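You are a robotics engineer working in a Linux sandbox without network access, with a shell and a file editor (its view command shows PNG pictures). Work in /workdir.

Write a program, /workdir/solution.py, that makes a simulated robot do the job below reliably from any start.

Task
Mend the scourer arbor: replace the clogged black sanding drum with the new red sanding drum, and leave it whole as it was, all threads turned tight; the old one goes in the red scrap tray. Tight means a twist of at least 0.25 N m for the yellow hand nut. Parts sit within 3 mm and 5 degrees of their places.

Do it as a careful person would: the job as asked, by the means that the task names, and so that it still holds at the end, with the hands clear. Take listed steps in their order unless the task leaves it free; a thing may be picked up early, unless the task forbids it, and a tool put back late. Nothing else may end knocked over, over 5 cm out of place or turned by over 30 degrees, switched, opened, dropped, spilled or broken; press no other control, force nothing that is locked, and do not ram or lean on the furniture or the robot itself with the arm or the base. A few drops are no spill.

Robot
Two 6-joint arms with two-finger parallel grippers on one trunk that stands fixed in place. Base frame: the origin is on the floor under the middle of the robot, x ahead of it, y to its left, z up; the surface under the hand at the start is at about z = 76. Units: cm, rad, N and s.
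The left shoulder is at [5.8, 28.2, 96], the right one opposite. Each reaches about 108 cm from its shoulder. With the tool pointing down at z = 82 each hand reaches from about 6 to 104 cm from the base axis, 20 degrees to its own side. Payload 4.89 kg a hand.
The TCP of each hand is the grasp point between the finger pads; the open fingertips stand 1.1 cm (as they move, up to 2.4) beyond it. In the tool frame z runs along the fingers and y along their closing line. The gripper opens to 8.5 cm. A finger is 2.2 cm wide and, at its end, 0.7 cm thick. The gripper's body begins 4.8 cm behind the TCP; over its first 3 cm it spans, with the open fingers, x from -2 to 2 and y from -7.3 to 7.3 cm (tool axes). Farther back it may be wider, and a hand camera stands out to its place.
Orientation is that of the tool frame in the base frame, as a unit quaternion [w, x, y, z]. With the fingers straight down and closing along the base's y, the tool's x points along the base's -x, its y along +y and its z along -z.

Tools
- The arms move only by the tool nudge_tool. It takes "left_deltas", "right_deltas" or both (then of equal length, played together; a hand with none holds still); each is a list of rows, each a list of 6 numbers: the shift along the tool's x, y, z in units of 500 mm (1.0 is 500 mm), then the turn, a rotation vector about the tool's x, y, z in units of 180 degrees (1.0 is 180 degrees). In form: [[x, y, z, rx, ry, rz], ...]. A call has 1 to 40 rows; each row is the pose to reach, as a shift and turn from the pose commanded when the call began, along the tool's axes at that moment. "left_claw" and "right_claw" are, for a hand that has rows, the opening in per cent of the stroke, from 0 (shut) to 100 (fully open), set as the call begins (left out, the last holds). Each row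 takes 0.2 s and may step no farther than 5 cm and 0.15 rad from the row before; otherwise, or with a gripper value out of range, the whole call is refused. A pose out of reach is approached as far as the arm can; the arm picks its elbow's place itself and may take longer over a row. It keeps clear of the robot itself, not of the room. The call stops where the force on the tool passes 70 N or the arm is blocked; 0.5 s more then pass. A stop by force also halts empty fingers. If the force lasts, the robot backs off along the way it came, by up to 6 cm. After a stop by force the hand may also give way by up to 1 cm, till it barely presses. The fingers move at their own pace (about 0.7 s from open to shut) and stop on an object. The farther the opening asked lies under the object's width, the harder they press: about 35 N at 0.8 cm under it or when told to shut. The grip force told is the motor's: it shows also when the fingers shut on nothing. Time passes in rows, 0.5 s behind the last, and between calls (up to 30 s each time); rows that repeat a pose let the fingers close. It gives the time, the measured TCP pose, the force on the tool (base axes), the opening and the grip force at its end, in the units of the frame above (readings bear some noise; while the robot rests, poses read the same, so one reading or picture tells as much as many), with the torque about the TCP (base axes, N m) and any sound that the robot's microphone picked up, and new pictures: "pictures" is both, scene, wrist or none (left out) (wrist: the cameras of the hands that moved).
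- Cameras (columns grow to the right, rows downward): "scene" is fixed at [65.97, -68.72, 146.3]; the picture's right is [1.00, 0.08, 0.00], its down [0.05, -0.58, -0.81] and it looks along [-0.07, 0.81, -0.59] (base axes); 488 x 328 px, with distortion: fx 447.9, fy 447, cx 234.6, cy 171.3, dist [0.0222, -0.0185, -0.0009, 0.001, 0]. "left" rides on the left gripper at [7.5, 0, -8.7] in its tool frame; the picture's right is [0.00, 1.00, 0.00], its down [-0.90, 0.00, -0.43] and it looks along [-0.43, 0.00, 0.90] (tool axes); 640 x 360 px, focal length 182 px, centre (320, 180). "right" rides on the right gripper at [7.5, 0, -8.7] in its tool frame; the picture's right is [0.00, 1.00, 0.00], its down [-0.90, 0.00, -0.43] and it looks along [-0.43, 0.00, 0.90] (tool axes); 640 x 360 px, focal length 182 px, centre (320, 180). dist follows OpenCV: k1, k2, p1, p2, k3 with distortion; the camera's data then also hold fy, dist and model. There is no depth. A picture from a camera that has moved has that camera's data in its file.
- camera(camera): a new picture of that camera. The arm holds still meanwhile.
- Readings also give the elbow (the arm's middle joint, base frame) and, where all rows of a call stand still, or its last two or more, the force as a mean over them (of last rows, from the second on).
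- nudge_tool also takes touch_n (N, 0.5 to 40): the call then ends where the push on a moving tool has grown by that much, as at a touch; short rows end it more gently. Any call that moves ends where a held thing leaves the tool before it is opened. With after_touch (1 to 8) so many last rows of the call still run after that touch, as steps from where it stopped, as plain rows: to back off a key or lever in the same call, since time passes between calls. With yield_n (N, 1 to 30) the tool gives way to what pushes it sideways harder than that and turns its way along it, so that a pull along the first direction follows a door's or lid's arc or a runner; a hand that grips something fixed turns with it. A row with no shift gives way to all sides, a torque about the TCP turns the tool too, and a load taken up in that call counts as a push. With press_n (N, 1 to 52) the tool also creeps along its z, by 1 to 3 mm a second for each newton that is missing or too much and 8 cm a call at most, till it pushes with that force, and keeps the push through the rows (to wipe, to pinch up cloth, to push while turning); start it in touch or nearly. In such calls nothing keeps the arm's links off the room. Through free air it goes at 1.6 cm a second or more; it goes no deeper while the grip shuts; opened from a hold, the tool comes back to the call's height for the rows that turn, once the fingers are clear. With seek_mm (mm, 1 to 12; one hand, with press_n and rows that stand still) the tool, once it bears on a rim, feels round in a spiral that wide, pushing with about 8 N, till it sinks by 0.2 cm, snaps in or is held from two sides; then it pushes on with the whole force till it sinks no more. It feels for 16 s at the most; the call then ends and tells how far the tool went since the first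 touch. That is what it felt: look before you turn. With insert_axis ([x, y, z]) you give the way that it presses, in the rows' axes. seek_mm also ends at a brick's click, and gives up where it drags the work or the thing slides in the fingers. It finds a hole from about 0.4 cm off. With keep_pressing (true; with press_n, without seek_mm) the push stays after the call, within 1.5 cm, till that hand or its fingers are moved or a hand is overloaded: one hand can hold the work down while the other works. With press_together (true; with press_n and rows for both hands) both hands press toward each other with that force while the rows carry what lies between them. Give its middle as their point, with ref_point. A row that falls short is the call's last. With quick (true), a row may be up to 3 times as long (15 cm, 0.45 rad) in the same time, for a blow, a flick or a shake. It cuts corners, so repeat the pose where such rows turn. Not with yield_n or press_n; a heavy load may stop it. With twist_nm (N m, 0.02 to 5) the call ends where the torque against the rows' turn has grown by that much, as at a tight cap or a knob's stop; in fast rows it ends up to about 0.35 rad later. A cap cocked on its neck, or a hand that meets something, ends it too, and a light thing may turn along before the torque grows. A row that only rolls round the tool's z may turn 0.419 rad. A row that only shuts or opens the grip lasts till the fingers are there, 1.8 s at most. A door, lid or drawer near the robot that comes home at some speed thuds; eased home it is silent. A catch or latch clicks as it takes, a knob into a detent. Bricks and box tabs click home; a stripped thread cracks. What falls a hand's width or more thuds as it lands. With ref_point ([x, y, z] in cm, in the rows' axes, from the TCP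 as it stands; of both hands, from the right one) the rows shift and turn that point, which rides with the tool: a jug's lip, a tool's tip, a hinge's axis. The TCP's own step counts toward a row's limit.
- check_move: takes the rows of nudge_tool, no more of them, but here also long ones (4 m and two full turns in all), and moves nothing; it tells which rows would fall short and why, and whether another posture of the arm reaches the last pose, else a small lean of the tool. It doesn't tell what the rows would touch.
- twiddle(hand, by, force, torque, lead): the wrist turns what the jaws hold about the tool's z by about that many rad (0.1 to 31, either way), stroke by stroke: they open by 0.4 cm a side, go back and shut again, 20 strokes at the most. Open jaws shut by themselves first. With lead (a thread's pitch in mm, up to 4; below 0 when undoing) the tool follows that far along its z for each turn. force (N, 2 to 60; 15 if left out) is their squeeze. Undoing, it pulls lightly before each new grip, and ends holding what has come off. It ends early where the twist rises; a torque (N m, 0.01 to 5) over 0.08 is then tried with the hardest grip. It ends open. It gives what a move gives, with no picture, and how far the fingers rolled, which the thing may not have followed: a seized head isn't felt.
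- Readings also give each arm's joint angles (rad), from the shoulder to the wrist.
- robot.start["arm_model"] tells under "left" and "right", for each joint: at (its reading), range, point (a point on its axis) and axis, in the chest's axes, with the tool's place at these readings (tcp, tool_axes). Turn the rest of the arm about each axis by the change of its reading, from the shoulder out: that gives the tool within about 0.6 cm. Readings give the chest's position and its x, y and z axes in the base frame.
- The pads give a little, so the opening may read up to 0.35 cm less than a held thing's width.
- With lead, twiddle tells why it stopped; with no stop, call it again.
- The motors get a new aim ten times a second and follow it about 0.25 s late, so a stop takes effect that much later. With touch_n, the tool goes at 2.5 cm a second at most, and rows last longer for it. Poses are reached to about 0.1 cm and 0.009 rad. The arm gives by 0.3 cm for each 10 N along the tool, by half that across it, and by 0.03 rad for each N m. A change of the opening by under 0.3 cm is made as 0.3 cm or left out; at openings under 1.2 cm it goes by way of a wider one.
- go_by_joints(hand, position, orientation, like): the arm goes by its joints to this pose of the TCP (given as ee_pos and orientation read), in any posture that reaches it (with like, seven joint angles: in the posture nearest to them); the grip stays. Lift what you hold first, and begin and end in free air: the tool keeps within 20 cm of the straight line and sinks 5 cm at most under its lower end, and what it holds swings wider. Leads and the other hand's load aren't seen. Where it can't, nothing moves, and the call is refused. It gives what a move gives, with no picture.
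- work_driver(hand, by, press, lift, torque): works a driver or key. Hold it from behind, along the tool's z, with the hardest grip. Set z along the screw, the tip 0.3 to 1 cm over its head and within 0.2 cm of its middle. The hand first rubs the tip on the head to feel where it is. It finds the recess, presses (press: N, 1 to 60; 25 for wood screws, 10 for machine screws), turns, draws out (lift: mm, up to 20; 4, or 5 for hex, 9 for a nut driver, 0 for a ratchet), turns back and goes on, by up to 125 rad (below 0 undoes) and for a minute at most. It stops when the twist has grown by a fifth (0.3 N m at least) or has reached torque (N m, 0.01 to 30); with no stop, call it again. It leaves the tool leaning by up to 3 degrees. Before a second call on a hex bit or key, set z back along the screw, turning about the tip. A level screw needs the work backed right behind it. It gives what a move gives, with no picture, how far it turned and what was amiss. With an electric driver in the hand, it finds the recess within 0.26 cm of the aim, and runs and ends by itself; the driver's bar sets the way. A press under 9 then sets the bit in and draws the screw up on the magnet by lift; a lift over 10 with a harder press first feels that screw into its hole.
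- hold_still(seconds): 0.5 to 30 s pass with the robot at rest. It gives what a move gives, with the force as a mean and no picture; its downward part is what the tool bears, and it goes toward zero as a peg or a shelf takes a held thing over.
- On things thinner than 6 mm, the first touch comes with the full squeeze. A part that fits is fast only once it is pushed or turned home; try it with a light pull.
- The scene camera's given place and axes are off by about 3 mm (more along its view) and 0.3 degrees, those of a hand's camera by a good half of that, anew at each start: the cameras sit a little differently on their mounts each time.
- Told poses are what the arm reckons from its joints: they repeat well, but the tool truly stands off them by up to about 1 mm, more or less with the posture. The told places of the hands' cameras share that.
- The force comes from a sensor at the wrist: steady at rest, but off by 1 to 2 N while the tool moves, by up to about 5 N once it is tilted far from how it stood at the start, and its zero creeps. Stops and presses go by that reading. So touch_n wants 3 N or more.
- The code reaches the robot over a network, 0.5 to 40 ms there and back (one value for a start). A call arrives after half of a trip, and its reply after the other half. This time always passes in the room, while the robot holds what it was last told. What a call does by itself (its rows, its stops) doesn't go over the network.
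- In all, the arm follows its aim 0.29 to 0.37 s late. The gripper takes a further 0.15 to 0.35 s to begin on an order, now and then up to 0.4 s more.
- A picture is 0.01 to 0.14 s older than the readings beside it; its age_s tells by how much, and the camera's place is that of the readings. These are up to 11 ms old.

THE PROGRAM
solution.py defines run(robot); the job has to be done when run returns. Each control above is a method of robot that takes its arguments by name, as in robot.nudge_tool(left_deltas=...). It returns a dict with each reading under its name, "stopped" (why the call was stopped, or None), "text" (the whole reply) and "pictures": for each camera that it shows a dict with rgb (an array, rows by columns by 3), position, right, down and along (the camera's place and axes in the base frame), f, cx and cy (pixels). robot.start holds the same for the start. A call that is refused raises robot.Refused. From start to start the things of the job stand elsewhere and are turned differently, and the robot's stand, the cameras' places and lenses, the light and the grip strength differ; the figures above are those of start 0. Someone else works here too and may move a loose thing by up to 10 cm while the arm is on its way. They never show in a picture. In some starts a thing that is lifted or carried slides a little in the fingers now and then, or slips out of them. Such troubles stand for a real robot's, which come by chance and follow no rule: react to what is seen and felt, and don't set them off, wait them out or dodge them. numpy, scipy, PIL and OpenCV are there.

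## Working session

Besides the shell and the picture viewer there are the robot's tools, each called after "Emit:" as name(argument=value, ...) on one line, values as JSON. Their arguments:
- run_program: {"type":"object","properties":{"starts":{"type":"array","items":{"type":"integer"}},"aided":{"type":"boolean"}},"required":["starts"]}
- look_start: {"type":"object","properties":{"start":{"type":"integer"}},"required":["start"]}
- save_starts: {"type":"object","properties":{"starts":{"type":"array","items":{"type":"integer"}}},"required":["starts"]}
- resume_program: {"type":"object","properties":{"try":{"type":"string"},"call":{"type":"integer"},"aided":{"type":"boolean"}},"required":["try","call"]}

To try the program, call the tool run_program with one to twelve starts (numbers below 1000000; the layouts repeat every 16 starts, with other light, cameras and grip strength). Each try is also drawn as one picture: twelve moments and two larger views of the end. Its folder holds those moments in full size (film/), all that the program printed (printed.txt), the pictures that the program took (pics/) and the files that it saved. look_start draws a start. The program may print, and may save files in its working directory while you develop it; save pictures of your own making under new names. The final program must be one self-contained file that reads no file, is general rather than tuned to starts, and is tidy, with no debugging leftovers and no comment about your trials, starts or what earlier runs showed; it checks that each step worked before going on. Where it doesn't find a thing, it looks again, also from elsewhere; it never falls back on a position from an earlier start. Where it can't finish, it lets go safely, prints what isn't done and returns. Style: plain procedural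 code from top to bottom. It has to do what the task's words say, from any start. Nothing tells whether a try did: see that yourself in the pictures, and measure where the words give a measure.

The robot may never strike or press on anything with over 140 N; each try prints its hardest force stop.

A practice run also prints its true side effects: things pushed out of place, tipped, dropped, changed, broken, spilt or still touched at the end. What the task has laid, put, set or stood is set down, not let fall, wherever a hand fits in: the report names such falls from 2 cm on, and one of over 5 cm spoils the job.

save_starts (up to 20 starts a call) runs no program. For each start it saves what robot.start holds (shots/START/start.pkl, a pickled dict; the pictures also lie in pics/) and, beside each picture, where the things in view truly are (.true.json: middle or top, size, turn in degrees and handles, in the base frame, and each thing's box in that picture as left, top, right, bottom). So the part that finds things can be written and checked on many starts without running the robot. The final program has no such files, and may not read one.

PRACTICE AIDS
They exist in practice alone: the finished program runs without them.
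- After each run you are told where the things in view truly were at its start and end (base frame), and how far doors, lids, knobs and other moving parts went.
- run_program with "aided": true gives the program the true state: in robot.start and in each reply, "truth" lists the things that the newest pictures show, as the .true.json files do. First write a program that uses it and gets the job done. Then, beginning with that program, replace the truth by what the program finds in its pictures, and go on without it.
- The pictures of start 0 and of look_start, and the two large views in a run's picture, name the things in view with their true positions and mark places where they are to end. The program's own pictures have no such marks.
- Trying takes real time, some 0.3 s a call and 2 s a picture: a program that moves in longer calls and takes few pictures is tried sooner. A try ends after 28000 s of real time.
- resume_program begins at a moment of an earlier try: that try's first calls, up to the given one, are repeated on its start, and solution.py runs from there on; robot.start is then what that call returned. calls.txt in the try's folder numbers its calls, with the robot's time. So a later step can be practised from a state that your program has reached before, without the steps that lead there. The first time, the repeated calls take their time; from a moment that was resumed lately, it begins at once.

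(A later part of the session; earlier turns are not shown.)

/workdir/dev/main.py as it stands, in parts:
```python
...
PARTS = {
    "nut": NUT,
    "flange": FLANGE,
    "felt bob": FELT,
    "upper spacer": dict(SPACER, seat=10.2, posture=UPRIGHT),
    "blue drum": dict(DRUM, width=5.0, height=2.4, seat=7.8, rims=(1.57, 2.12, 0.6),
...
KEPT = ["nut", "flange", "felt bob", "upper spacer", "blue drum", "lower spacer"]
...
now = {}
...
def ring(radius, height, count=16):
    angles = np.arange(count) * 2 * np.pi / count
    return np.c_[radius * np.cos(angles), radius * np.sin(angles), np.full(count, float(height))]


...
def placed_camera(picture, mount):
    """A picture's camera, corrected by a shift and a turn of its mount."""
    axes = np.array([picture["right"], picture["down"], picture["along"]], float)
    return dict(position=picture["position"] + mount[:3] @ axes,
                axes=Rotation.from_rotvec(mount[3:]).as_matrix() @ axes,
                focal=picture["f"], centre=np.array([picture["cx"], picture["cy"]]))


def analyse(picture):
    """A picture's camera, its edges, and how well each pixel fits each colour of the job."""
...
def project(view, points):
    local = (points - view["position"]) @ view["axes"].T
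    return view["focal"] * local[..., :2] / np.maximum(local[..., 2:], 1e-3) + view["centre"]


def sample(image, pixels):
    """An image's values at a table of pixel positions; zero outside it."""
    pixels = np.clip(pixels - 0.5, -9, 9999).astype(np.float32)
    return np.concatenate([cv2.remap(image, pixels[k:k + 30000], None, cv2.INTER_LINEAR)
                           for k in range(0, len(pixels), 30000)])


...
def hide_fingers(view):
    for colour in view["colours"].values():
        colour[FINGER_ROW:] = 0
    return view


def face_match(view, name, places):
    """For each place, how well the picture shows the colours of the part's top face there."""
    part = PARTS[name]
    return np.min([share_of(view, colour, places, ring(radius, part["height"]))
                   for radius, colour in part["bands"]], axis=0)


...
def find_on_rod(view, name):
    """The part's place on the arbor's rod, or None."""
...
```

Emit:
run_program(starts=[4,5], aided=true)

```text
start 4: the program ran to its end; ended at 131 s after 99 calls; force stops 0; side effects: arbor nut is still touched; picture: runs/012_start4/film.png
truly, at the start (base frame, cm): new red sanding drum middle [71.3, -18.3, 77.5], turned -179.0 degrees; blue sanding drum middle [71.0, 4.0, 85.0], turned -90.0 degrees; felt bob middle [71.0, 4.0, 88.4], turned -90.0 degrees; arbor flange middle [71.0, 4.0, 89.9], turned -90.0 degrees; yellow hand nut middle [71.0, 4.0, 91.3], turned -90.0 degrees; clogged black sanding drum middle [71.0, 4.0, 81.1], turned -90.0 degrees; red scrap tray top [61.0, 29.0, 76.4], turned -90.0 degrees; red scrap tray middle [61.0, 29.0, 77.5], turned -90.0 degrees
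truly, at the end (base frame, cm): new red sanding drum middle [71.3, -18.3, 77.5], turned -179.0 degrees; blue sanding drum middle [71.0, 4.0, 85.0], turned -90.0 degrees; felt bob middle [71.0, 4.0, 88.4], turned -91.0 degrees; arbor flange middle [71.0, 4.0, 89.9], turned -91.0 degrees; yellow hand nut middle [71.0, 4.0, 91.3], turned -128.0 degrees; clogged black sanding drum middle [71.0, 4.0, 81.1], turned -90.0 degrees; red scrap tray top [61.0, 29.0, 76.4], turned -90.0 degrees; low carton left flap middle [101.5, -6.5, 91.4], turned to 110.0 degrees (shut 0.0, open 150.0); red scrap tray middle [61.0, 29.0, 77.5], turned -90.0 degrees; low carton front flap middle [91.2, -21.0, 81.9], turned to -60.0 degrees (shut 0.0, open 150.0); arbor leaflet middle [101.2, 20.2, 89.3], turned -45.0 degrees; low carton middle [101.5, -21.0, 80.7], turned -90.0 degrees
truly, parts that move: low carton left flap turns from 0 (shut) to 150 (open) degrees: 110 at the start, 110 to 110 on the way, 110 at the end; low carton front flap turns from 0 (shut) to 150 (open) degrees: -60 at the start, -60 to -60 on the way, -60 at the end
[71.13315214  3.82344126 75.87551415] [-3.79525167e-02 -1.89904870e-01  4.14236539e-02 -1.97322678e-03
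  4.16029430e-05  8.45048432e-04] {(-90.0, 45.0): array([71.14216791,  3.86882068, 75.87551415]), (-90.0, 0.0): array([71.11662321,  3.89442549, 75.87551415])}
-91.2:0.02 -92.4:0.06 -93.9:0.04 -95.3:0.06 -96.6:0.06 -98.3:0.08 -99.5:0.08 -101.1:0.08 -102.3:0.07 -103.6:0.07 -105.6:0.09 -106.8:0.07 -108.2:0.1 -109.5:0.09 -111.1:0.04 -112.4:0.09 -113.7:0.12 -115.5:0.1 -116.8:0.09 -118.2:0.1 -119.6:0.15 -121.1:0.16 -122.5:0.13 -123.8:0.2 -125.2:0.17 -126.7:0.22 -127.8:0.22 -129.4:0.33 -131.0:0.14 -132.0:0.2 -133.7:0.2 -135.5:0.11 -136.9:0.12 -138.2:0.06 -139.1:0.35 -140.6:0.46 -141.6:0.51 -143.1:0.54 -144.6:0.57 -145.4:0.79 -147.4:0.65 -148.8:0.61 -149.3:0.26 -149.5:0.46 -149.6:0.3 -150.0:0.31 -150.0:0.24 -150.3:0.31 -150.5:0.27 -150.6:0.26 -150.7:0.22 -151.0:0.18 -151.0:0.16 -151.1:0.12 -151.3:0.04 -151.5:0.16 -151.8:0.08 -152.0:0.08 -152.0:0.08 -152.1:0.07

start 5: the program ran to its end; ended at 130 s after 99 calls; force stops 0; side effects: none; picture: runs/012_start5/film.png
truly, at the start (base frame, cm): new red sanding drum middle [80.0, -17.2, 77.5], turned -88.0 degrees; arbor spacer middle [76.0, -1.0, 83.2], turned -90.0 degrees; blue sanding drum middle [76.0, -1.0, 85.0], turned -90.0 degrees; felt bob middle [76.0, -1.0, 88.4], turned -90.0 degrees; arbor flange middle [76.0, -1.0, 89.9], turned -90.0 degrees; yellow hand nut middle [76.0, -1.0, 91.3], turned -90.0 degrees; clogged black sanding drum middle [76.0, -1.0, 81.1], turned -90.0 degrees; red scrap tray top [66.0, 24.0, 76.4], turned -90.0 degrees; red scrap tray middle [66.0, 24.0, 77.5], turned -90.0 degrees
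truly, at the end (base frame, cm): new red sanding drum middle [80.0, -17.2, 77.5], turned -88.0 degrees; arbor spacer middle [76.0, -1.0, 83.2], turned -90.0 degrees; blue sanding drum middle [76.0, -1.0, 85.0], turned -90.0 degrees; felt bob middle [76.0, -1.0, 88.4], turned -91.0 degrees; arbor flange middle [76.0, -1.0, 89.9], turned -91.0 degrees; yellow hand nut middle [76.0, -1.0, 91.3], turned -130.0 degrees; clogged black sanding drum middle [76.0, -1.0, 81.1], turned -90.0 degrees; red scrap tray top [66.0, 24.0, 76.4], turned -90.0 degrees; red scrap tray middle [66.0, 24.0, 77.5], turned -90.0 degrees; low carton left flap middle [106.5, -11.5, 91.4], turned to 110.0 degrees (shut 0.0, open 150.0); low carton front flap middle [96.2, -26.0, 81.9], turned to -60.0 degrees (shut 0.0, open 150.0); arbor leaflet middle [107.0, 12.9, 89.3], turned -64.0 degrees; low carton middle [106.5, -26.0, 80.7], turned -90.0 degrees
truly, parts that move: low carton front flap turns from 0 (shut) to 150 (open) degrees: -60 at the start, -60 to -60 on the way, -60 at the end; low carton left flap turns from 0 (shut) to 150 (open) degrees: 110 at the start, 110 to 110 on the way, 110 at the end
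[75.95068949 -1.17218904 75.86551415] [-0.0911868  -0.01676891  0.16037445 -0.00047589 -0.00061361 -0.0003613 ] {(-90.0, 45.0): array([75.95068949, -1.17218904, 75.86551415]), (-90.0, 0.0): array([75.95970526, -1.07566012, 75.86551415])}
-91.3:0.16 -92.8:0.07 -94.1:0.09 -95.5:0.08 -96.9:0.07 -98.5:0.06 -99.8:0.07 -101.3:0.11 -102.7:0.07 -104.1:0.05 -105.5:0.06 -107.1:0.07 -108.4:0.07 -109.8:0.1 -111.2:0.09 -112.8:0.1 -114.2:0.09 -115.5:0.09 -116.9:0.1 -118.5:0.07 -119.9:0.12 -121.3:0.12 -122.6:0.14 -123.9:0.02 -125.5:0.14 -126.9:0.11 -128.0:0.16 -129.6:0.32 -131.0:0.31 -132.4:0.21 -134.1:0.26 -135.3:0.21 -136.9:0.02 -138.4:0.15 -139.8:0.12 -141.4:0.02 -142.2:0.42 -143.6:0.38 -144.8:0.46 -146.1:0.61 -147.5:0.76 -149.1:0.65 -150.9:0.47 -151.9:0.54 -153.2:0.57 -153.9:0.49 -154.3:0.47 -154.5:0.26 -154.6:0.23 -154.8:0.42 -154.8:0.17 -155.3:0.18 -155.3:0.15 -155.5:0.19 -155.6:0.17 -155.9:0.14 -155.9:0.12 -156.1:0.14 -156.1:0.12 -156.4:0.09
```

```bash
cd /workdir && cat dev/main.py dev/tail.py > solution.py
```

```text
(no output)
```

Emit:
run_program(starts=[1,2,4,5,6,7,8,9], aided=true)

```text
start 1: the program ran to its end; ended at 1089 s after 387 calls; force stops 0; side effects: none; picture: runs/013_start1/film.png
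truly, at the start (base frame, cm): new red sanding drum middle [64.6, -15.4, 77.5], turned 142.0 degrees; arbor spacer middle [76.0, 4.0, 83.2], turned -90.0 degrees; blue sanding drum middle [76.0, 4.0, 85.0], turned -90.0 degrees; felt bob middle [76.0, 4.0, 88.4], turned -90.0 degrees; arbor flange middle [76.0, 4.0, 89.9], turned -90.0 degrees; yellow hand nut middle [76.0, 4.0, 91.3], turned -90.0 degrees; clogged black sanding drum middle [76.0, 4.0, 81.1], turned -90.0 degrees; red scrap tray top [66.0, 29.0, 76.4], turned -90.0 degrees; red scrap tray middle [66.0, 29.0, 77.5], turned -90.0 degrees
truly, at the end (base frame, cm): new red sanding drum middle [76.0, 4.0, 81.1], turned 142.0 degrees; blue sanding drum middle [76.0, 4.0, 85.0], turned -85.0 degrees; felt bob middle [76.0, 4.0, 88.4], turned -95.0 degrees; arbor flange middle [76.0, 4.0, 89.9], turned -91.0 degrees; yellow hand nut middle [76.0, 4.0, 91.3], turned 38.0 degrees; clogged black sanding drum middle [65.7, 29.4, 77.9], turned -90.0 degrees; red scrap tray top [65.9, 28.9, 76.4], turned -90.0 degrees; low carton left flap middle [106.5, -6.5, 91.4], turned to 110.0 degrees (shut 0.0, open 150.0); low carton front flap middle [96.2, -21.0, 81.9], turned to -60.0 degrees (shut 0.0, open 150.0)
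truly, parts that move: low carton left flap turns from 0 (shut) to 150 (open) degrees: 110 at the start, 110 to 110 on the way, 110 at the end; low carton front flap turns from 0 (shut) to 150 (open) degrees: -60 at the start, -60 to -60 on the way, -60 at the end; low carton right flap turns from 0 (shut) to 150 (open) degrees: 176 at the start, 176 to 176 on the way, 176 at the end; low carton back flap turns from 0 (shut) to 150 (open) degrees: 125 at the start, 125 to 125 on the way, 125 at the end
The blue drum: it is not where it was seen. Looking again.
Done: the arbor is whole, its nut bears 0.46 N m, and the old drum is in the tray.

start 2: the program ran to its end; ended at 1388 s after 586 calls; force stops 0; side effects: none; picture: runs/013_start2/film.png
truly, at the start (base frame, cm): new red sanding drum middle [72.1, -14.5, 77.5], turned -123.0 degrees; arbor spacer middle [66.0, -1.0, 83.2], turned -90.0 degrees; blue sanding drum middle [66.0, -1.0, 85.0], turned -90.0 degrees; felt bob middle [66.0, -1.0, 88.4], turned -90.0 degrees; arbor flange middle [66.0, -1.0, 89.9], turned -90.0 degrees; yellow hand nut middle [66.0, -1.0, 91.3], turned -90.0 degrees; clogged black sanding drum middle [66.0, -1.0, 81.1], turned -90.0 degrees; red scrap tray top [56.0, 24.0, 76.4], turned -90.0 degrees; red scrap tray middle [56.0, 24.0, 77.5], turned -90.0 degrees
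truly, at the end (base frame, cm): new red sanding drum middle [66.0, -1.0, 81.1], turned -123.0 degrees; arbor spacer middle [66.0, -1.0, 83.2], turned -90.0 degrees; blue sanding drum middle [66.0, -1.0, 85.0], turned -91.0 degrees; felt bob middle [66.0, -1.0, 88.4], turned -114.0 degrees; arbor flange middle [66.0, -1.1, 89.9], turned -90.0 degrees; yellow hand nut middle [66.0, -1.0, 91.3], turned 30.0 degrees; clogged black sanding drum middle [56.8, 24.3, 77.9], turned -89.0 degrees; red scrap tray top [56.3, 23.9, 76.4], turned -90.0 degrees; low carton left flap middle [96.5, -11.5, 91.4], turned to 110.0 degrees (shut 0.0, open 150.0); low carton front flap middle [86.2, -26.0, 81.9], turned to -60.0 degrees (shut 0.0, open 150.0)
truly, parts that move: low carton left flap turns from 0 (shut) to 150 (open) degrees: 110 at the start, 110 to 110 on the way, 110 at the end; low carton front flap turns from 0 (shut) to 150 (open) degrees: -60 at the start, -60 to -60 on the way, -60 at the end; low carton right flap turns from 0 (shut) to 150 (open) degrees: 176 at the start, 176 to 176 on the way, 176 at the end; low carton back flap turns from 0 (shut) to 150 (open) degrees: 125 at the start, 125 to 125 on the way, 125 at the end
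The blue drum: it is not where it was seen. Looking again.
The felt bob: it met nothing on the way down. Looking again.
Done: the arbor is whole, its nut bears 0.37 N m, and the old drum is in the tray.

start 4: the program ran to its end; ended at 1107 s after 387 calls; force stops 0; side effects: none; picture: runs/013_start4/film.png
truly, at the start (base frame, cm): new red sanding drum middle [71.3, -18.3, 77.5], turned -179.0 degrees; blue sanding drum middle [71.0, 4.0, 85.0], turned -90.0 degrees; felt bob middle [71.0, 4.0, 88.4], turned -90.0 degrees; arbor flange middle [71.0, 4.0, 89.9], turned -90.0 degrees; yellow hand nut middle [71.0, 4.0, 91.3], turned -90.0 degrees; clogged black sanding drum middle [71.0, 4.0, 81.1], turned -90.0 degrees; red scrap tray top [61.0, 29.0, 76.4], turned -90.0 degrees; red scrap tray middle [61.0, 29.0, 77.5], turned -90.0 degrees
truly, at the end (base frame, cm): new red sanding drum middle [71.0, 4.0, 81.1], turned 179.0 degrees; blue sanding drum middle [71.0, 4.0, 85.0], turned -106.0 degrees; felt bob middle [71.0, 4.0, 88.4], turned -91.0 degrees; arbor flange middle [71.0, 4.0, 89.9], turned -90.0 degrees; yellow hand nut middle [71.0, 4.0, 91.3], turned 40.0 degrees; clogged black sanding drum middle [61.4, 29.2, 77.9], turned -91.0 degrees; red scrap tray top [61.1, 29.0, 76.4], turned -90.0 degrees; low carton left flap middle [101.5, -6.5, 91.4], turned to 110.0 degrees (shut 0.0, open 150.0); low carton front flap middle [91.2, -21.0, 81.9], turned to -60.0 degrees (shut 0.0, open 150.0)
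truly, parts that move: low carton left flap turns from 0 (shut) to 150 (open) degrees: 110 at the start, 110 to 110 on the way, 110 at the end; low carton front flap turns from 0 (shut) to 150 (open) degrees: -60 at the start, -60 to -60 on the way, -60 at the end; low carton right flap turns from 0 (shut) to 150 (open) degrees: 176 at the start, 176 to 176 on the way, 176 at the end; low carton back flap turns from 0 (shut) to 150 (open) degrees: 125 at the start, 125 to 125 on the way, 125 at the end
Done: the arbor is whole, its nut bears 0.35 N m, and the old drum is in the tray.

start 5: the program ran to its end; ended at 1127 s after 384 calls; force stops 0; side effects: none; picture: runs/013_start5/film.png
truly, at the start (base frame, cm): new red sanding drum middle [80.0, -17.2, 77.5], turned -88.0 degrees; arbor spacer middle [76.0, -1.0, 83.2], turned -90.0 degrees; blue sanding drum middle [76.0, -1.0, 85.0], turned -90.0 degrees; felt bob middle [76.0, -1.0, 88.4], turned -90.0 degrees; arbor flange middle [76.0, -1.0, 89.9], turned -90.0 degrees; yellow hand nut middle [76.0, -1.0, 91.3], turned -90.0 degrees; clogged black sanding drum middle [76.0, -1.0, 81.1], turned -90.0 degrees; red scrap tray top [66.0, 24.0, 76.4], turned -90.0 degrees; red scrap tray middle [66.0, 24.0, 77.5], turned -90.0 degrees
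truly, at the end (base frame, cm): new red sanding drum middle [76.0, -1.0, 81.1], turned -97.0 degrees; arbor spacer middle [76.0, -1.0, 83.2], turned -89.0 degrees; blue sanding drum middle [76.0, -1.0, 85.0], turned -110.0 degrees; felt bob middle [76.0, -1.0, 88.4], turned -89.0 degrees; arbor flange middle [76.0, -1.0, 89.9], turned -90.0 degrees; yellow hand nut middle [76.0, -1.0, 91.3], turned 41.0 degrees; clogged black sanding drum middle [66.0, 24.4, 77.9], turned -86.0 degrees; red scrap tray top [66.0, 24.0, 76.4], turned -90.0 degrees; low carton left flap middle [106.5, -11.5, 91.4], turned to 110.0 degrees (shut 0.0, open 150.0); low carton front flap middle [96.2, -26.0, 81.9], turned to -60.0 degrees (shut 0.0, open 150.0)
truly, parts that move: low carton front flap turns from 0 (shut) to 150 (open) degrees: -60 at the start, -60 to -60 on the way, -60 at the end; low carton left flap turns from 0 (shut) to 150 (open) degrees: 110 at the start, 110 to 110 on the way, 110 at the end; low carton right flap turns from 0 (shut) to 150 (open) degrees: 176 at the start, 176 to 176 on the way, 176 at the end; low carton back flap turns from 0 (shut) to 150 (open) degrees: 125 at the start, 125 to 125 on the way, 125 at the end
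The felt bob: it slipped out of the fingers. Looking again.
Done: the arbor is whole, its nut bears 0.48 N m, and the old drum is in the tray.

start 6: the program ran to its end; ended at 1124 s after 386 calls; force stops 0; side effects: none; picture: runs/013_start6/film.png
truly, at the start (base frame, cm): new red sanding drum middle [49.1, -15.0, 77.5], turned -171.0 degrees; blue sanding drum middle [61.0, -1.0, 85.0], turned -90.0 degrees; felt bob middle [61.0, -1.0, 88.4], turned -90.0 degrees; arbor flange middle [61.0, -1.0, 89.9], turned -90.0 degrees; yellow hand nut middle [61.0, -1.0, 91.3], turned -90.0 degrees; clogged black sanding drum middle [61.0, -1.0, 81.1], turned -90.0 degrees; red scrap tray top [51.0, 24.0, 76.4], turned -90.0 degrees; red scrap tray middle [51.0, 24.0, 77.5], turned -90.0 degrees
truly, at the end (base frame, cm): new red sanding drum middle [61.0, -1.0, 81.1], turned -172.0 degrees; blue sanding drum middle [61.0, -1.0, 85.0], turned -93.0 degrees; felt bob middle [61.0, -1.0, 88.4], turned -91.0 degrees; arbor flange middle [61.0, -1.0, 89.9], turned -90.0 degrees; yellow hand nut middle [61.0, -1.0, 91.3], turned 41.0 degrees; clogged black sanding drum middle [51.0, 24.5, 77.9], turned -90.0 degrees; red scrap tray top [51.0, 24.0, 76.4], turned -90.0 degrees; low carton left flap middle [91.5, -11.5, 91.4], turned to 110.0 degrees (shut 0.0, open 150.0); low carton front flap middle [81.2, -26.0, 81.9], turned to -60.0 degrees (shut 0.0, open 150.0)
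truly, parts that move: low carton front flap turns from 0 (shut) to 150 (open) degrees: -60 at the start, -60 to -60 on the way, -60 at the end; low carton left flap turns from 0 (shut) to 150 (open) degrees: 110 at the start, 110 to 110 on the way, 110 at the end; low carton right flap turns from 0 (shut) to 150 (open) degrees: 176 at the start, 176 to 176 on the way, 176 at the end; low carton back flap turns from 0 (shut) to 150 (open) degrees: 125 at the start, 125 to 125 on the way, 125 at the end
The felt bob: it binds on the rod. Looking again.
Done: the arbor is whole, its nut bears 0.37 N m, and the old drum is in the tray.

start 7: the program ran to its end; ended at 1066 s after 384 calls; force stops 0; side effects: none; picture: runs/013_start7/film.png
truly, at the start (base frame, cm): new red sanding drum middle [47.8, -12.1, 77.5], turned -144.0 degrees; arbor spacer middle [61.0, 4.0, 83.2], turned -90.0 degrees; blue sanding drum middle [61.0, 4.0, 85.0], turned -90.0 degrees; felt bob middle [61.0, 4.0, 88.4], turned -90.0 degrees; arbor flange middle [61.0, 4.0, 89.9], turned -90.0 degrees; yellow hand nut middle [61.0, 4.0, 91.3], turned -90.0 degrees; clogged black sanding drum middle [61.0, 4.0, 81.1], turned -90.0 degrees; red scrap tray top [51.0, 29.0, 76.4], turned -90.0 degrees; low carton front flap middle [81.2, -21.0, 81.9], turned to -60.0 degrees (shut 0.0, open 150.0); red scrap tray middle [51.0, 29.0, 77.5], turned -90.0 degrees; low carton left flap middle [91.5, -6.5, 91.4], turned to 110.0 degrees (shut 0.0, open 150.0)
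truly, at the end (base frame, cm): new red sanding drum middle [61.0, 4.0, 81.1], turned -144.0 degrees; arbor spacer middle [61.0, 4.0, 83.2], turned -89.0 degrees; blue sanding drum middle [61.0, 4.0, 85.0], turned -91.0 degrees; felt bob middle [61.0, 4.0, 88.4], turned -90.0 degrees; arbor flange middle [61.0, 4.0, 89.9], turned -92.0 degrees; yellow hand nut middle [61.0, 4.0, 91.3], turned 40.0 degrees; clogged black sanding drum middle [51.0, 29.3, 77.9], turned -90.0 degrees; red scrap tray top [51.0, 29.0, 76.4], turned -90.0 degrees; low carton left flap middle [91.5, -6.5, 91.4], turned to 110.0 degrees (shut 0.0, open 150.0); low carton front flap middle [81.2, -21.0, 81.9], turned to -60.0 degrees (shut 0.0, open 150.0)
truly, parts that move: low carton front flap turns from 0 (shut) to 150 (open) degrees: -60 at the start, -60 to -60 on the way, -60 at the end; low carton left flap turns from 0 (shut) to 150 (open) degrees: 110 at the start, 110 to 110 on the way, 110 at the end; low carton right flap turns from 0 (shut) to 150 (open) degrees: 176 at the start, 176 to 176 on the way, 176 at the end; low carton back flap turns from 0 (shut) to 150 (open) degrees: 125 at the start, 125 to 125 on the way, 125 at the end
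Done: the arbor is whole, its nut bears 0.46 N m, and the old drum is in the tray.

start 8: the program ran to its end; ended at 1193 s after 421 calls; force stops 0; side effects: none; picture: runs/013_start8/film.png
truly, at the start (base frame, cm): new red sanding drum middle [60.2, -5.8, 77.5], turned -180.0 degrees; blue sanding drum middle [66.0, 4.0, 85.0], turned -90.0 degrees; felt bob middle [66.0, 4.0, 88.4], turned -90.0 degrees; arbor flange middle [66.0, 4.0, 89.9], turned -90.0 degrees; yellow hand nut middle [66.0, 4.0, 91.3], turned -90.0 degrees; clogged black sanding drum middle [66.0, 4.0, 81.1], turned -90.0 degrees; red scrap tray top [56.0, 29.0, 76.4], turned -90.0 degrees; low carton front flap middle [86.2, -21.0, 81.9], turned to -60.0 degrees (shut 0.0, open 150.0); red scrap tray middle [56.0, 29.0, 77.5], turned -90.0 degrees; tipped sole middle [59.7, -59.2, 86.7], turned -34.0 degrees; low carton left flap middle [96.5, -6.5, 91.4], turned to 110.0 degrees (shut 0.0, open 150.0)
truly, at the end (base frame, cm): new red sanding drum middle [66.0, 4.0, 81.1], turned 180.0 degrees; blue sanding drum middle [66.0, 4.0, 85.0], turned -91.0 degrees; felt bob middle [66.0, 4.0, 88.4], turned -81.0 degrees; arbor flange middle [66.0, 4.0, 89.9], turned -91.0 degrees; yellow hand nut middle [66.0, 4.0, 91.3], turned 19.0 degrees; clogged black sanding drum middle [55.6, 29.4, 77.9], turned -90.0 degrees; red scrap tray top [55.8, 28.9, 76.4], turned -90.0 degrees; low carton left flap middle [96.5, -6.5, 91.4], turned to 110.0 degrees (shut 0.0, open 150.0); low carton front flap middle [86.2, -21.0, 81.9], turned to -60.0 degrees (shut 0.0, open 150.0); arbor leaflet middle [93.1, 15.2, 89.3], turned -47.0 degrees
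truly, parts that move: low carton front flap turns from 0 (shut) to 150 (open) degrees: -60 at the start, -60 to -60 on the way, -60 at the end; low carton left flap turns from 0 (shut) to 150 (open) degrees: 110 at the start, 110 to 110 on the way, 110 at the end; low carton right flap turns from 0 (shut) to 150 (open) degrees: 176 at the start, 176 to 176 on the way, 176 at the end; low carton back flap turns from 0 (shut) to 150 (open) degrees: 125 at the start, 125 to 125 on the way, 125 at the end
The nut: it sits badly in the fingers. Looking again.
Done: the arbor is whole, its nut bears 0.40 N m, and the old drum is in the tray.

start 9: the program ran to its end; ended at 1021 s after 370 calls; force stops 0; side effects: none; picture: runs/013_start9/film.png
truly, at the start (base frame, cm): new red sanding drum middle [66.0, -17.2, 77.5], turned 111.0 degrees; arbor spacer middle [61.0, -1.0, 83.2], turned -90.0 degrees; blue sanding drum middle [61.0, -1.0, 85.0], turned -90.0 degrees; felt bob middle [61.0, -1.0, 88.4], turned -90.0 degrees; arbor flange middle [61.0, -1.0, 89.9], turned -90.0 degrees; yellow hand nut middle [61.0, -1.0, 91.3], turned -90.0 degrees; clogged black sanding drum middle [61.0, -1.0, 81.1], turned -90.0 degrees; red scrap tray top [51.0, 24.0, 76.4], turned -90.0 degrees; red scrap tray middle [51.0, 24.0, 77.5], turned -90.0 degrees
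truly, at the end (base frame, cm): 
truly, parts that move: low carton front flap turns from 0 (shut) to 150 (open) degrees: -60 at the start, -60 to -60 on the way, -60 at the end; low carton left flap turns from 0 (shut) to 150 (open) degrees: 110 at the start, 110 to 110 on the way, 110 at the end; low carton back flap turns from 0 (shut) to 150 (open) degrees: 125 at the start, 125 to 125 on the way, 125 at the end; low carton right flap turns from 0 (shut) to 150 (open) degrees: 176 at the start, 176 to 176 on the way, 176 at the end
The lower spacer: it slipped out of the fingers. Looking again.
Done: the arbor is whole, its nut bears 0.46 N m, and the old drum is in the tray.
```

View /workdir/runs/013_start9/film.png

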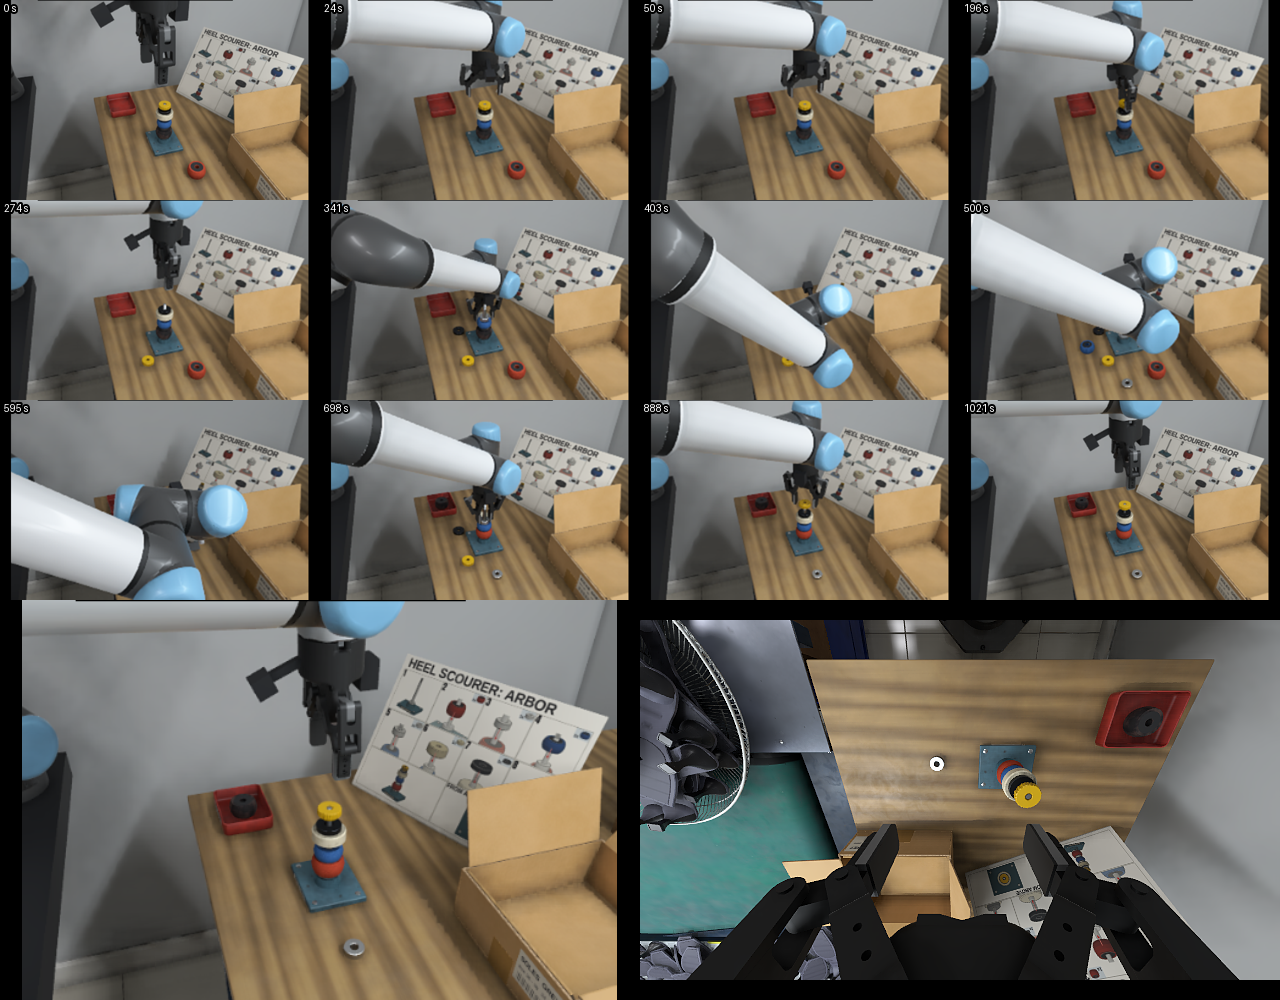

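```bash
cd /workdir && cat > dev/tr.sh <<'E'
#!/bin/bash
# usage: tr.sh run from to
awk -v a=$2 -v b=$3 '$1>=a && $1<=b' runs/$1/trace.txt | grep -v "find_on_rod" | sed 's/stopped in row [0-9]* (right hand)://; s/the force on the tool changed.*/TOUCH/; s/tray \[[^]]*\] //; s/array//g; s/call nudge_tool//; s/  */ /g' | cut -c1-${4:-220}
E
chmod +x dev/tr.sh; for r in runs/013_*; do echo $r $(grep let_go $r/trace.txt | awk '{print $1}') "| seeks" $(grep -c press_n $r/trace.txt) "| heard" $(grep -c heard $r/trace.txt); grep "arbor \[" $r/trace.txt | cut -c1-200; done
```

```text
runs/013_start1 650 | seeks 2 | heard 0
    42 arbor [75.91  3.94 75.95] mount [-0.01 -0.1   0.14 -0.09 -0.02  0.04] {(-90.0, 45.0): array([-0.01,  0.02,  0.  ]), (-90.0, 0.0): array([0.02, 0.1 , 0.  ])} wood [ 0.2  -0.36  4.6 ]
runs/013_start2 661 876 | seeks 9 | heard 1
    45 arbor [66.05 -1.01 75.95] mount [-0.07  0.01  0.03  0.01  0.05 -0.08] {(-90.0, 45.0): array([-0.03, -0.04,  0.  ]), (-90.0, 0.0): array([-0.02,  0.02,  0.  ])} wood [ 0.16 -0.34  4.62]
runs/013_start4 | seeks 3 | heard 0
    43 arbor [71.13  3.82 75.88] mount [-0.05 -0.17 -0.03 -0.2  -0.03  0.03] {(-90.0, 45.0): array([-0.03,  0.02,  0.  ]), (-90.0, 0.0): array([0.  , 0.09, 0.  ])} wood [ 0.2  -0.33  4.46]
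runs/013_start5 337 | seeks 5 | heard 0
    43 arbor [75.95 -1.19 75.87] mount [-0.05 -0.01  0.1  -0.05  0.06 -0.04] {(-90.0, 45.0): array([0.  , 0.03, 0.  ]), (-90.0, 0.0): array([-0.01,  0.08,  0.  ])} wood [ 0.18 -0.32  4.74]
runs/013_start6 343 | seeks 6 | heard 0
    41 arbor [60.86 -0.97 75.96] mount [ 0.04  0.23  0.11 -0.03  0.    0.01] {(-90.0, 45.0): array([ 0.02, -0.04,  0.  ]), (-90.0, 0.0): array([-0.03,  0.05,  0.  ])} wood [ 0.14 -0.29  4.67]
runs/013_start7 | seeks 3 | heard 0
    41 arbor [60.99  4.05 75.99] mount [-0.1   0.12  0.12  0.04  0.05  0.05] {(-90.0, 45.0): array([-0.01,  0.02,  0.  ]), (-90.0, 0.0): array([-0.01,  0.05,  0.  ])} wood [ 0.15 -0.27  4.58]
runs/013_start8 934 | seeks 7 | heard 0
    44 arbor [65.9   3.93 75.98] mount [ 0.18  0.01  0.29  0.02 -0.07 -0.03] {(-90.0, 45.0): array([-0.02,  0.  ,  0.  ]), (-90.0, 0.0): array([0.02, 0.05, 0.  ])} wood [ 0.21 -0.27  4.71]
runs/013_start9 598 | seeks 2 | heard 1
    40 arbor [61.05 -1.15 75.93] mount [-0.08  0.21  0.01  0.09  0.04 -0.01] {(-90.0, 45.0): array([ 0.  , -0.04,  0.  ]), (-90.0, 0.0): array([0.  , 0.02, 0.  ])} wood [ 0.17 -0.3   4.63]
```

```bash
cd /workdir && dev/tr.sh 013_start9 575 800 300 | grep -v "fit_part\|right_claw"; grep "survey nut\|heard" runs/013_start9/trace.txt | cut -c1-250
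```

```text
 576 look 40
 576 survey new drum rod [0. 0. 3.9] {'nut': (-8.0, -8.1), 'flange': (-6.6, 8.0), 'felt bob': (4.4, 12.1), 'upper spacer': (9.0, -5.9), 'blue drum': (-12.5, -0.2), 'lower spacer': (-4.6, -17.8), 'old drum': (-9.4, 25.1)} [(([-0.05, 0.15, 3.67]), 0)]
 578 look 41
 578 survey lower spacer rod None {'nut': (-8.0, -8.1), 'flange': (-6.6, 8.0), 'felt bob': (4.4, 12.1), 'upper spacer': (9.0, -5.9), 'blue drum': (-12.5, -0.2), 'lower spacer': (-4.6, -17.8), 'old drum': (-9.4, 25.1)} [(([ -4.95, -17.75, 0.07]), 0), (([ 8.95, -5.85, 0.07]), 0)]
 578 == put_on (lower spacer)
 578 == pick (lower spacer (45.00 0.00))
 585 look 42
 589 feel_down (3.50 0.35 5) -> False
 592 look 43
 592 grip True off-nominal [0.05 0.02 0. ] at [ -4.96 -17.83 1.5 ] [(([ -4.95, -17.75, 1.57]), 0), (([ 8.95, -5.85, 0.07]), 0)]
 592 == aim_at_rod (lower spacer)
 596 [] [ -2.96 -11.3 21.57] F [0.4, 1.8, 2.5] Tz 0.08 w 2.24 g 0.1 the held thing left the tool; the commanded pose is now the measured one ['heard: thud'] 
 598 == let_go ()
 608 look 44
 608 survey lower spacer rod [0. 0. 6.3] {'nut': (-8.0, -8.1), 'flange': (-6.6, 8.0), 'felt bob': (4.1, 11.7), 'upper spacer': (9.0, -5.9), 'blue drum': (-12.5, -0.2), 'old drum': (-9.4, 25.1)} 
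 609 look 45
 609 survey blue drum rod None {'nut': (-8.0, -8.1), 'flange': (-6.6, 8.0), 'felt bob': (4.4, 12.1), 'upper spacer': (9.0, -5.9), 'blue drum': (-12.5, -0.2), 'old drum': (-9.4, 25.1)} 
 609 == put_on (blue drum)
 609 == pick (blue drum (45.00 0.00))
 616 look 46
 620 feel_down (3.45 0.35 5) -> False
 624 look 47
 624 grip True off-nominal [ 0.04 0.05 -0.04] at [-12.8 0.05 1.47] 
 624 == aim_at_rod (blue drum)
 629 look 48
 629 grip True off-nominal [ 0.03 0.05 -0.04] at [ 0.01 0.02 19.04] 
 630 look 49
 630 grip True off-nominal [ 0.04 0.08 -0.04] at [-0.02 -0.04 16.95] 
 630 == thread_on (blue drum)
 637 feel_down (3.65 0.13) -> False
 638 ['touch_n'] [-0.07 -0.81 15.79] F [0.8, 1.9, 1.2] Tz 0.12 w 5.0 g 13.7 TOUCH
 638 feel_down (4.81 0.40) -> True
 651 ['press_n', 'seek_mm', 'insert_axis'] [-0.06 -0.81 10.73] F [1.55, 4.99, 4.3] Tz 0.03 w 5.0 g 13.6 
 651 feel_down (-5.18 0.13) -> False
 651 feel_down (-0.38 0.40) -> False
 652 ['touch_n'] [-0.07 -0.8 10.55] F [0.9, 2.3, 2.4] Tz 0.12 w 5.0 g 13.4 TOUCH
 652 feel_down (2.32 0.12) -> True
 662 look 50
 662 survey blue drum rod [0. 0. 7.5] {'nut': (-8.0, -8.1), 'flange': (-6.6, 8.0), 'felt bob': (4.4, 12.1), 'upper spacer': (9.0, -5.9), 'old drum': (-9.4, 25.1)} 
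 663 look 51
 663 survey upper spacer rod None {'nut': (-8.0, -8.1), 'flange': (-6.6, 8.0), 'felt bob': (4.1, 11.7), 'upper spacer': (9.0, -5.9), 'old drum': (-9.4, 25.1)} 
 663 == put_on (upper spacer)
 663 == pick (upper spacer (0.00 0.00))
 668 look 52
 672 feel_down (3.49 0.35 5) -> False
 677 look 53
 677 grip True off-nominal [ 0.1 -0.09 0.02] at [ 9.12 -6.01 1.47] 
 677 == aim_at_rod (upper spacer)
 683 look 54
 683 grip True off-nominal [ 0.06 -0.13 0.02] at [ 0.18 -0.01 18.95] 
 684 look 55
 684 grip True off-nominal [ 0.05 -0.12 0.02] at [ 0.02 0.02 17. ] 
 684 == thread_on (upper spacer)
 691 feel_down (3.70 0.13) -> False
 693 feel_down (2.40 0.40) -> False
 698 ['touch_n'] [-0.02 0.19 11.58] F [-0.5, -0.2, 1.5] Tz -0.01 w 3.08 g 35.1 TOUCH
 698 feel_down (2.73 0.12) -> True
 706 look 56
 706 survey upper spacer rod [0. 0. 9.9] {'nut': (-8.0, -8.1), 'flange': (-6.6, 8.0), 'felt bob': (4.4, 12.1), 'old drum': (-9.4, 25.1)} 
 708 look 57
 708 survey felt bob rod None {'nut': (-8.0, -8.1), 'flange': (-6.9, 8.0), 'felt bob': (4.1, 11.7), 'old drum': (-9.4, 25.1)} 
 708 == put_on (felt bob)
 708 == pick (felt bob (0.00 0.00))
 714 look 58
 718 feel_down (3.50 0.35 5) -> False
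 722 look 59
 722 grip True off-nominal [ 0.07 -0.03 -0.08] at [ 4.2 12.06 1.41] 
 722 == aim_at_rod (felt bob)
 727 look 60
 727 grip True off-nominal [ 0.03 0.03 -0.08] at [-0.09 0.07 18.95] 
 728 look 61
 728 grip True off-nominal [ 0.03 -0.02 -0.08] at [ 0.03 0.03 17. ] 
 728 == thread_on (felt bob)
 735 feel_down (3.70 0.13) -> False
 737 feel_down (1.21 0.40) -> False
 741 ['touch_n'] [-0.05 0.06 12.59] F [-0.6, -0.4, 1.6] Tz 0.0 w 5.4 g 4.9 TOUCH
 741 feel_down (2.69 0.12) -> True
 750 look 62
 750 survey felt bob rod [ 0. 0. 11.1] {'nut': (-8.0, -8.1), 'flange': (-6.6, 8.0), 'old drum': (-9.4, 25.1)} 
 751 look 63
 751 survey flange rod None {'nut': (-8.0, -8.1), 'flange': (-6.6, 8.0), 'old drum': (-9.4, 25.1)} 
 751 == put_on (flange)
 751 == pick (flange (0.00 0.00))
 758 look 64
 762 feel_down (3.47 0.35 5) -> False
 766 look 65
 766 grip True off-nominal [ 0.05 0.01 -0.06] at [-6.95 7.96 1.47] 
 766 == aim_at_rod (flange)
 770 look 66
 770 grip True off-nominal [0.03 0.83 0.78] at [-0.01 0.85 19.84] 
 772 look 67
 772 grip True off-nominal [ 0.08 0.06 -0.02] at [ 0.09 -0.8 16.19] 
 773 look 68
 773 grip True off-nominal [ 0.06 0.07 -0.02] at [ 0. 0.11 17.01] 
 774 look 69
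 774 grip True off-nominal [ 0.07 0.08 -0.02] at [-0.02 0.01 16.96] 
 774 == thread_on (flange)
 780 feel_down (2.86 0.13) -> False
 780 feel_down (-0.05 0.40) -> False
 782 ['touch_n'] [-0.08 -0.05 16.1 ] F [0.1, 0.4, -0.3] Tz 0.0 w 4.05 g 33.8 TOUCH
 782 feel_down (2.65 0.12) -> True
 790 look 70
 790 survey flange rod [ 0. 0. 13.1] {'nut': (-8.0, -8.1), 'old drum': (-9.4, 25.1)} 
 791 look 71
 791 survey nut rod None {'nut': (-8.0, -8.1), 'old drum': (-9.4, 25.1)} 
 791 == put_on (nut)
 791 == pick (nut (0.00 0.00))
 798 look 72
    46 survey nut rod [ 0.    0.   14.45] tray [-9.87 25.38  0.  ] {'new drum': (5.1, -16.2)} [(array([-0.05,  0.15, 14.42]), 0)]
   276 survey nut rod None tray [-9.87 25.38  0.  ] {'new drum': (5.1, -16.2), 'nut': (-8.0, -8.1)} [(array([-8.05, -7.95,  0.02]), 0)]
   596    call nudge_tool [] [ -2.96 -11.3   21.57] F [0.4, 1.8, 2.5] Tz 0.08 w 2.24 g 0.1 stopped in row 4 (right hand): the held thing left the tool; the commanded pose is now the measured one ['heard: thud'] 
   791 survey nut rod None tray [-9.62 25.38  0.  ] {'nut': (-8.0, -8.1), 'old drum': (-9.4, 25.1)} 
  1020 survey nut rod [ 0.   0.  14.5] tray [-9.62 25.38  0.  ] {'old drum': (-9.4, 25.1)} 
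```

```bash
cd /workdir && cat > dev/crops.py <<'E'
import sys, pickle, numpy as np, cv2
sys.path.insert(0,'dev'); import main as M
def load(path):
    d=pickle.load(open(path,'rb')); M.now.clear(); M.now.update(d['now']); return d
def crop(path, centre=(0,0,9), half=32, scale=5):
    d=load(path); v=M.placed_camera(d, M.now['mount'])
    c=M.project(v, M.now['arbor']+np.array(centre)).round().astype(int)
    im=np.pad(d['rgb'],((half,half),(half,half),(0,0)))[c[1]:c[1]+2*half, c[0]:c[0]+2*half]
    im=cv2.resize(im,None,fx=scale,fy=scale,interpolation=cv2.INTER_CUBIC)
    cv2.putText(im,path.replace('runs/','')[:-4],(2,12),0,0.4,(0,255,0))
    return im
def sheet(ims, cols, out='pics/m.png'):
    while len(ims)%cols: ims.append(np.zeros_like(ims[0]))
    cv2.imwrite(out, np.vstack([np.hstack(ims[i:i+cols]) for i in range(0,len(ims),cols)])[...,::-1])
def surveys(run):
    last=None
    for l in open(run+'/trace.txt'):
        w=l.split()
        if len(w)>2 and w[1]=='look': last=int(w[2])
        if len(w)>2 and w[1]=='survey': yield l.split('survey ')[1].split(' rod')[0], 'rod None' not in l, f"{run}/p{last:03d}.pkl"
if __name__=='__main__':
    ims=[]
    for run in sys.argv[1:]:
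        s=list(surveys(run))
        for nm in ('lower spacer','upper spacer'):
            x=[p for n,on,p in s if n==nm]
            ims+=[crop(x[-2]),crop(x[-1])]
    sheet(ims,4)
E
python dev/crops.py runs/013_start9 runs/013_start1 runs/013_start4
```

```text
(no output)
```

View /workdir/pics/m.png

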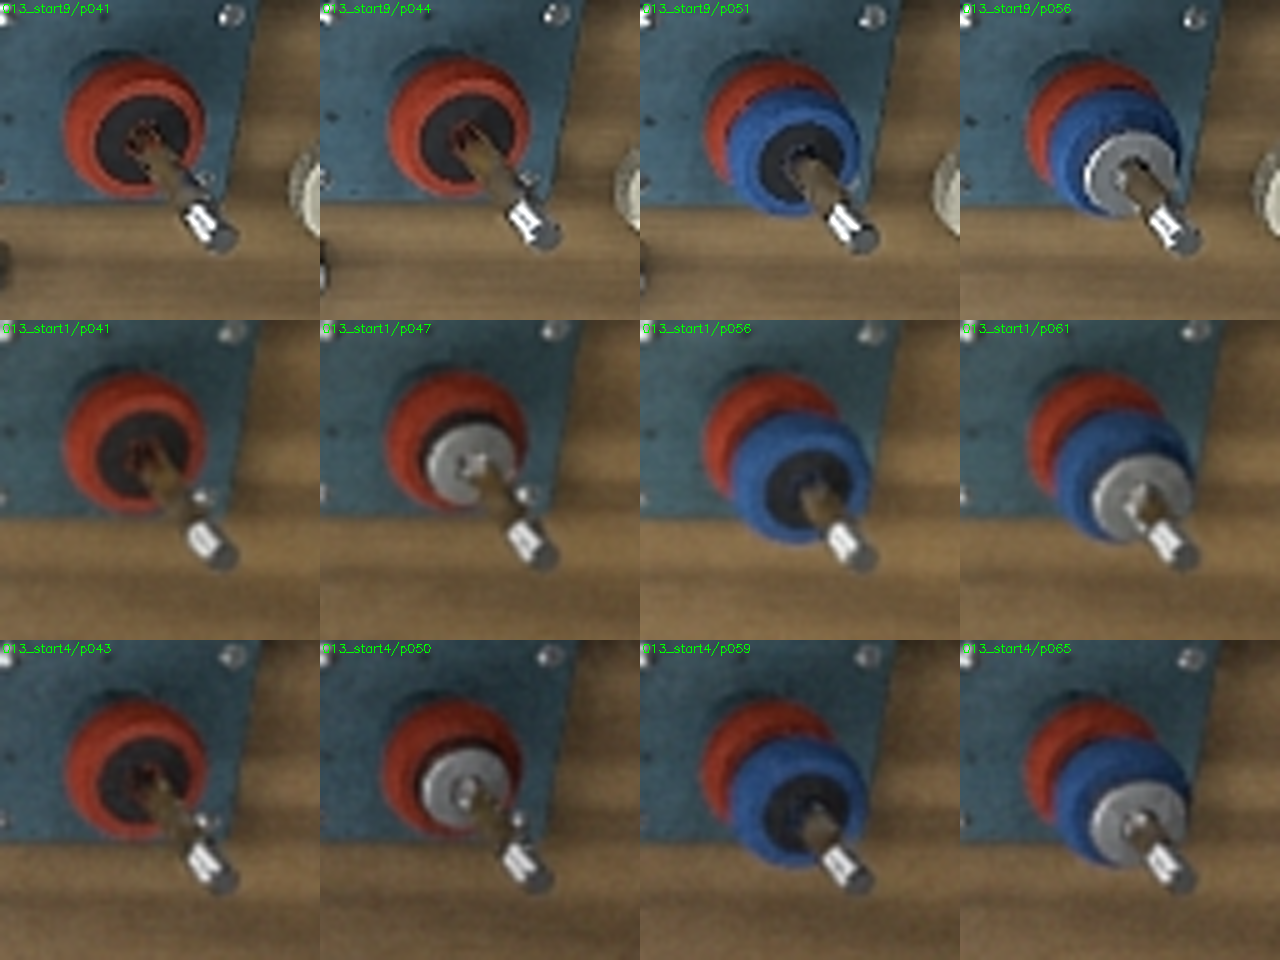

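```bash
cd /workdir && cat > dev/test_rod.py <<'E'
import sys, glob, numpy as np
sys.path.insert(0,'dev'); import main as M; from crops import *
order=["new drum"]+M.KEPT[::-1]
below={n:order[i-1] if i else None for i,n in enumerate(order)}
res={}
for run in sys.argv[1:]:
    for nm,on,p in surveys(run):
        d=load(p); v=M.hide_fingers(M.analyse(d))
        if not d.get('truth'): continue
        A=M.now['arbor']
        onrod=[(t['centre'][2]-76,t['name']) for t in d['truth'] if 'size' in t and np.hypot(*(np.array(t['centre'])-A)[:2])<0.6]
        if not onrod: top=None
        else: top=max(onrod)
        want=M.PARTS[nm]['seat']+M.PARTS[nm]['height']/2
        truly= top is not None and abs(top[0]-want)<0.3 and not (nm=='old drum' and 'black' not in top[1]) and not (nm=='new drum' and 'new' not in top[1])
        if top is not None and top[0]>want+0.3: continue
        f=M.find_on_rod(v,nm)
        pl=(A+M.UP*M.PARTS[nm]['seat'])[None]
        r=M.PARTS[nm]['bands'][0][0]
        li=np.median(M.sample(v['colours']['light'],M.project(v,pl[:,None]+M.ring(r,M.PARTS[nm]['height']))))
        hs=A+M.UP*np.arange(M.PARTS[nm]["seat"] - 0.3, M.ROD + 0.5, 0.05)[:,None]
        res.setdefault((nm,truly),[]).append((np.nan if f is None else f[2]-A[2]-M.PARTS[nm]['seat'], M.face_match(v,nm,hs).max(), li))
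for k in sorted(res):
    a=np.array(res[k]); h=a[:,0][~np.isnan(a[:,0])]
    print(k,len(a),'found',len(h),'h',(h.min().round(2),h.max().round(2)) if len(h) else '','match %.2f..%.2f'%(a[:,1].min(),a[:,1].max()),'light %.2f..%.2f'%(a[:,2].min(),a[:,2].max()))
E
python dev/test_rod.py runs/010_* runs/013_* | sed 's/np.float64//g'
```

```text
Traceback (most recent call last):
  File "/workdir/dev/test_rod.py", line 11, in <module>
    onrod=[(t['centre'][2]-76,t['name']) for t in d['truth'] if 'size' in t and np.hypot(*(np.array(t['centre'])-A)[:2])<0.6]
                                                                                                    ~^^^^^^^^^^
KeyError: 'centre'
```

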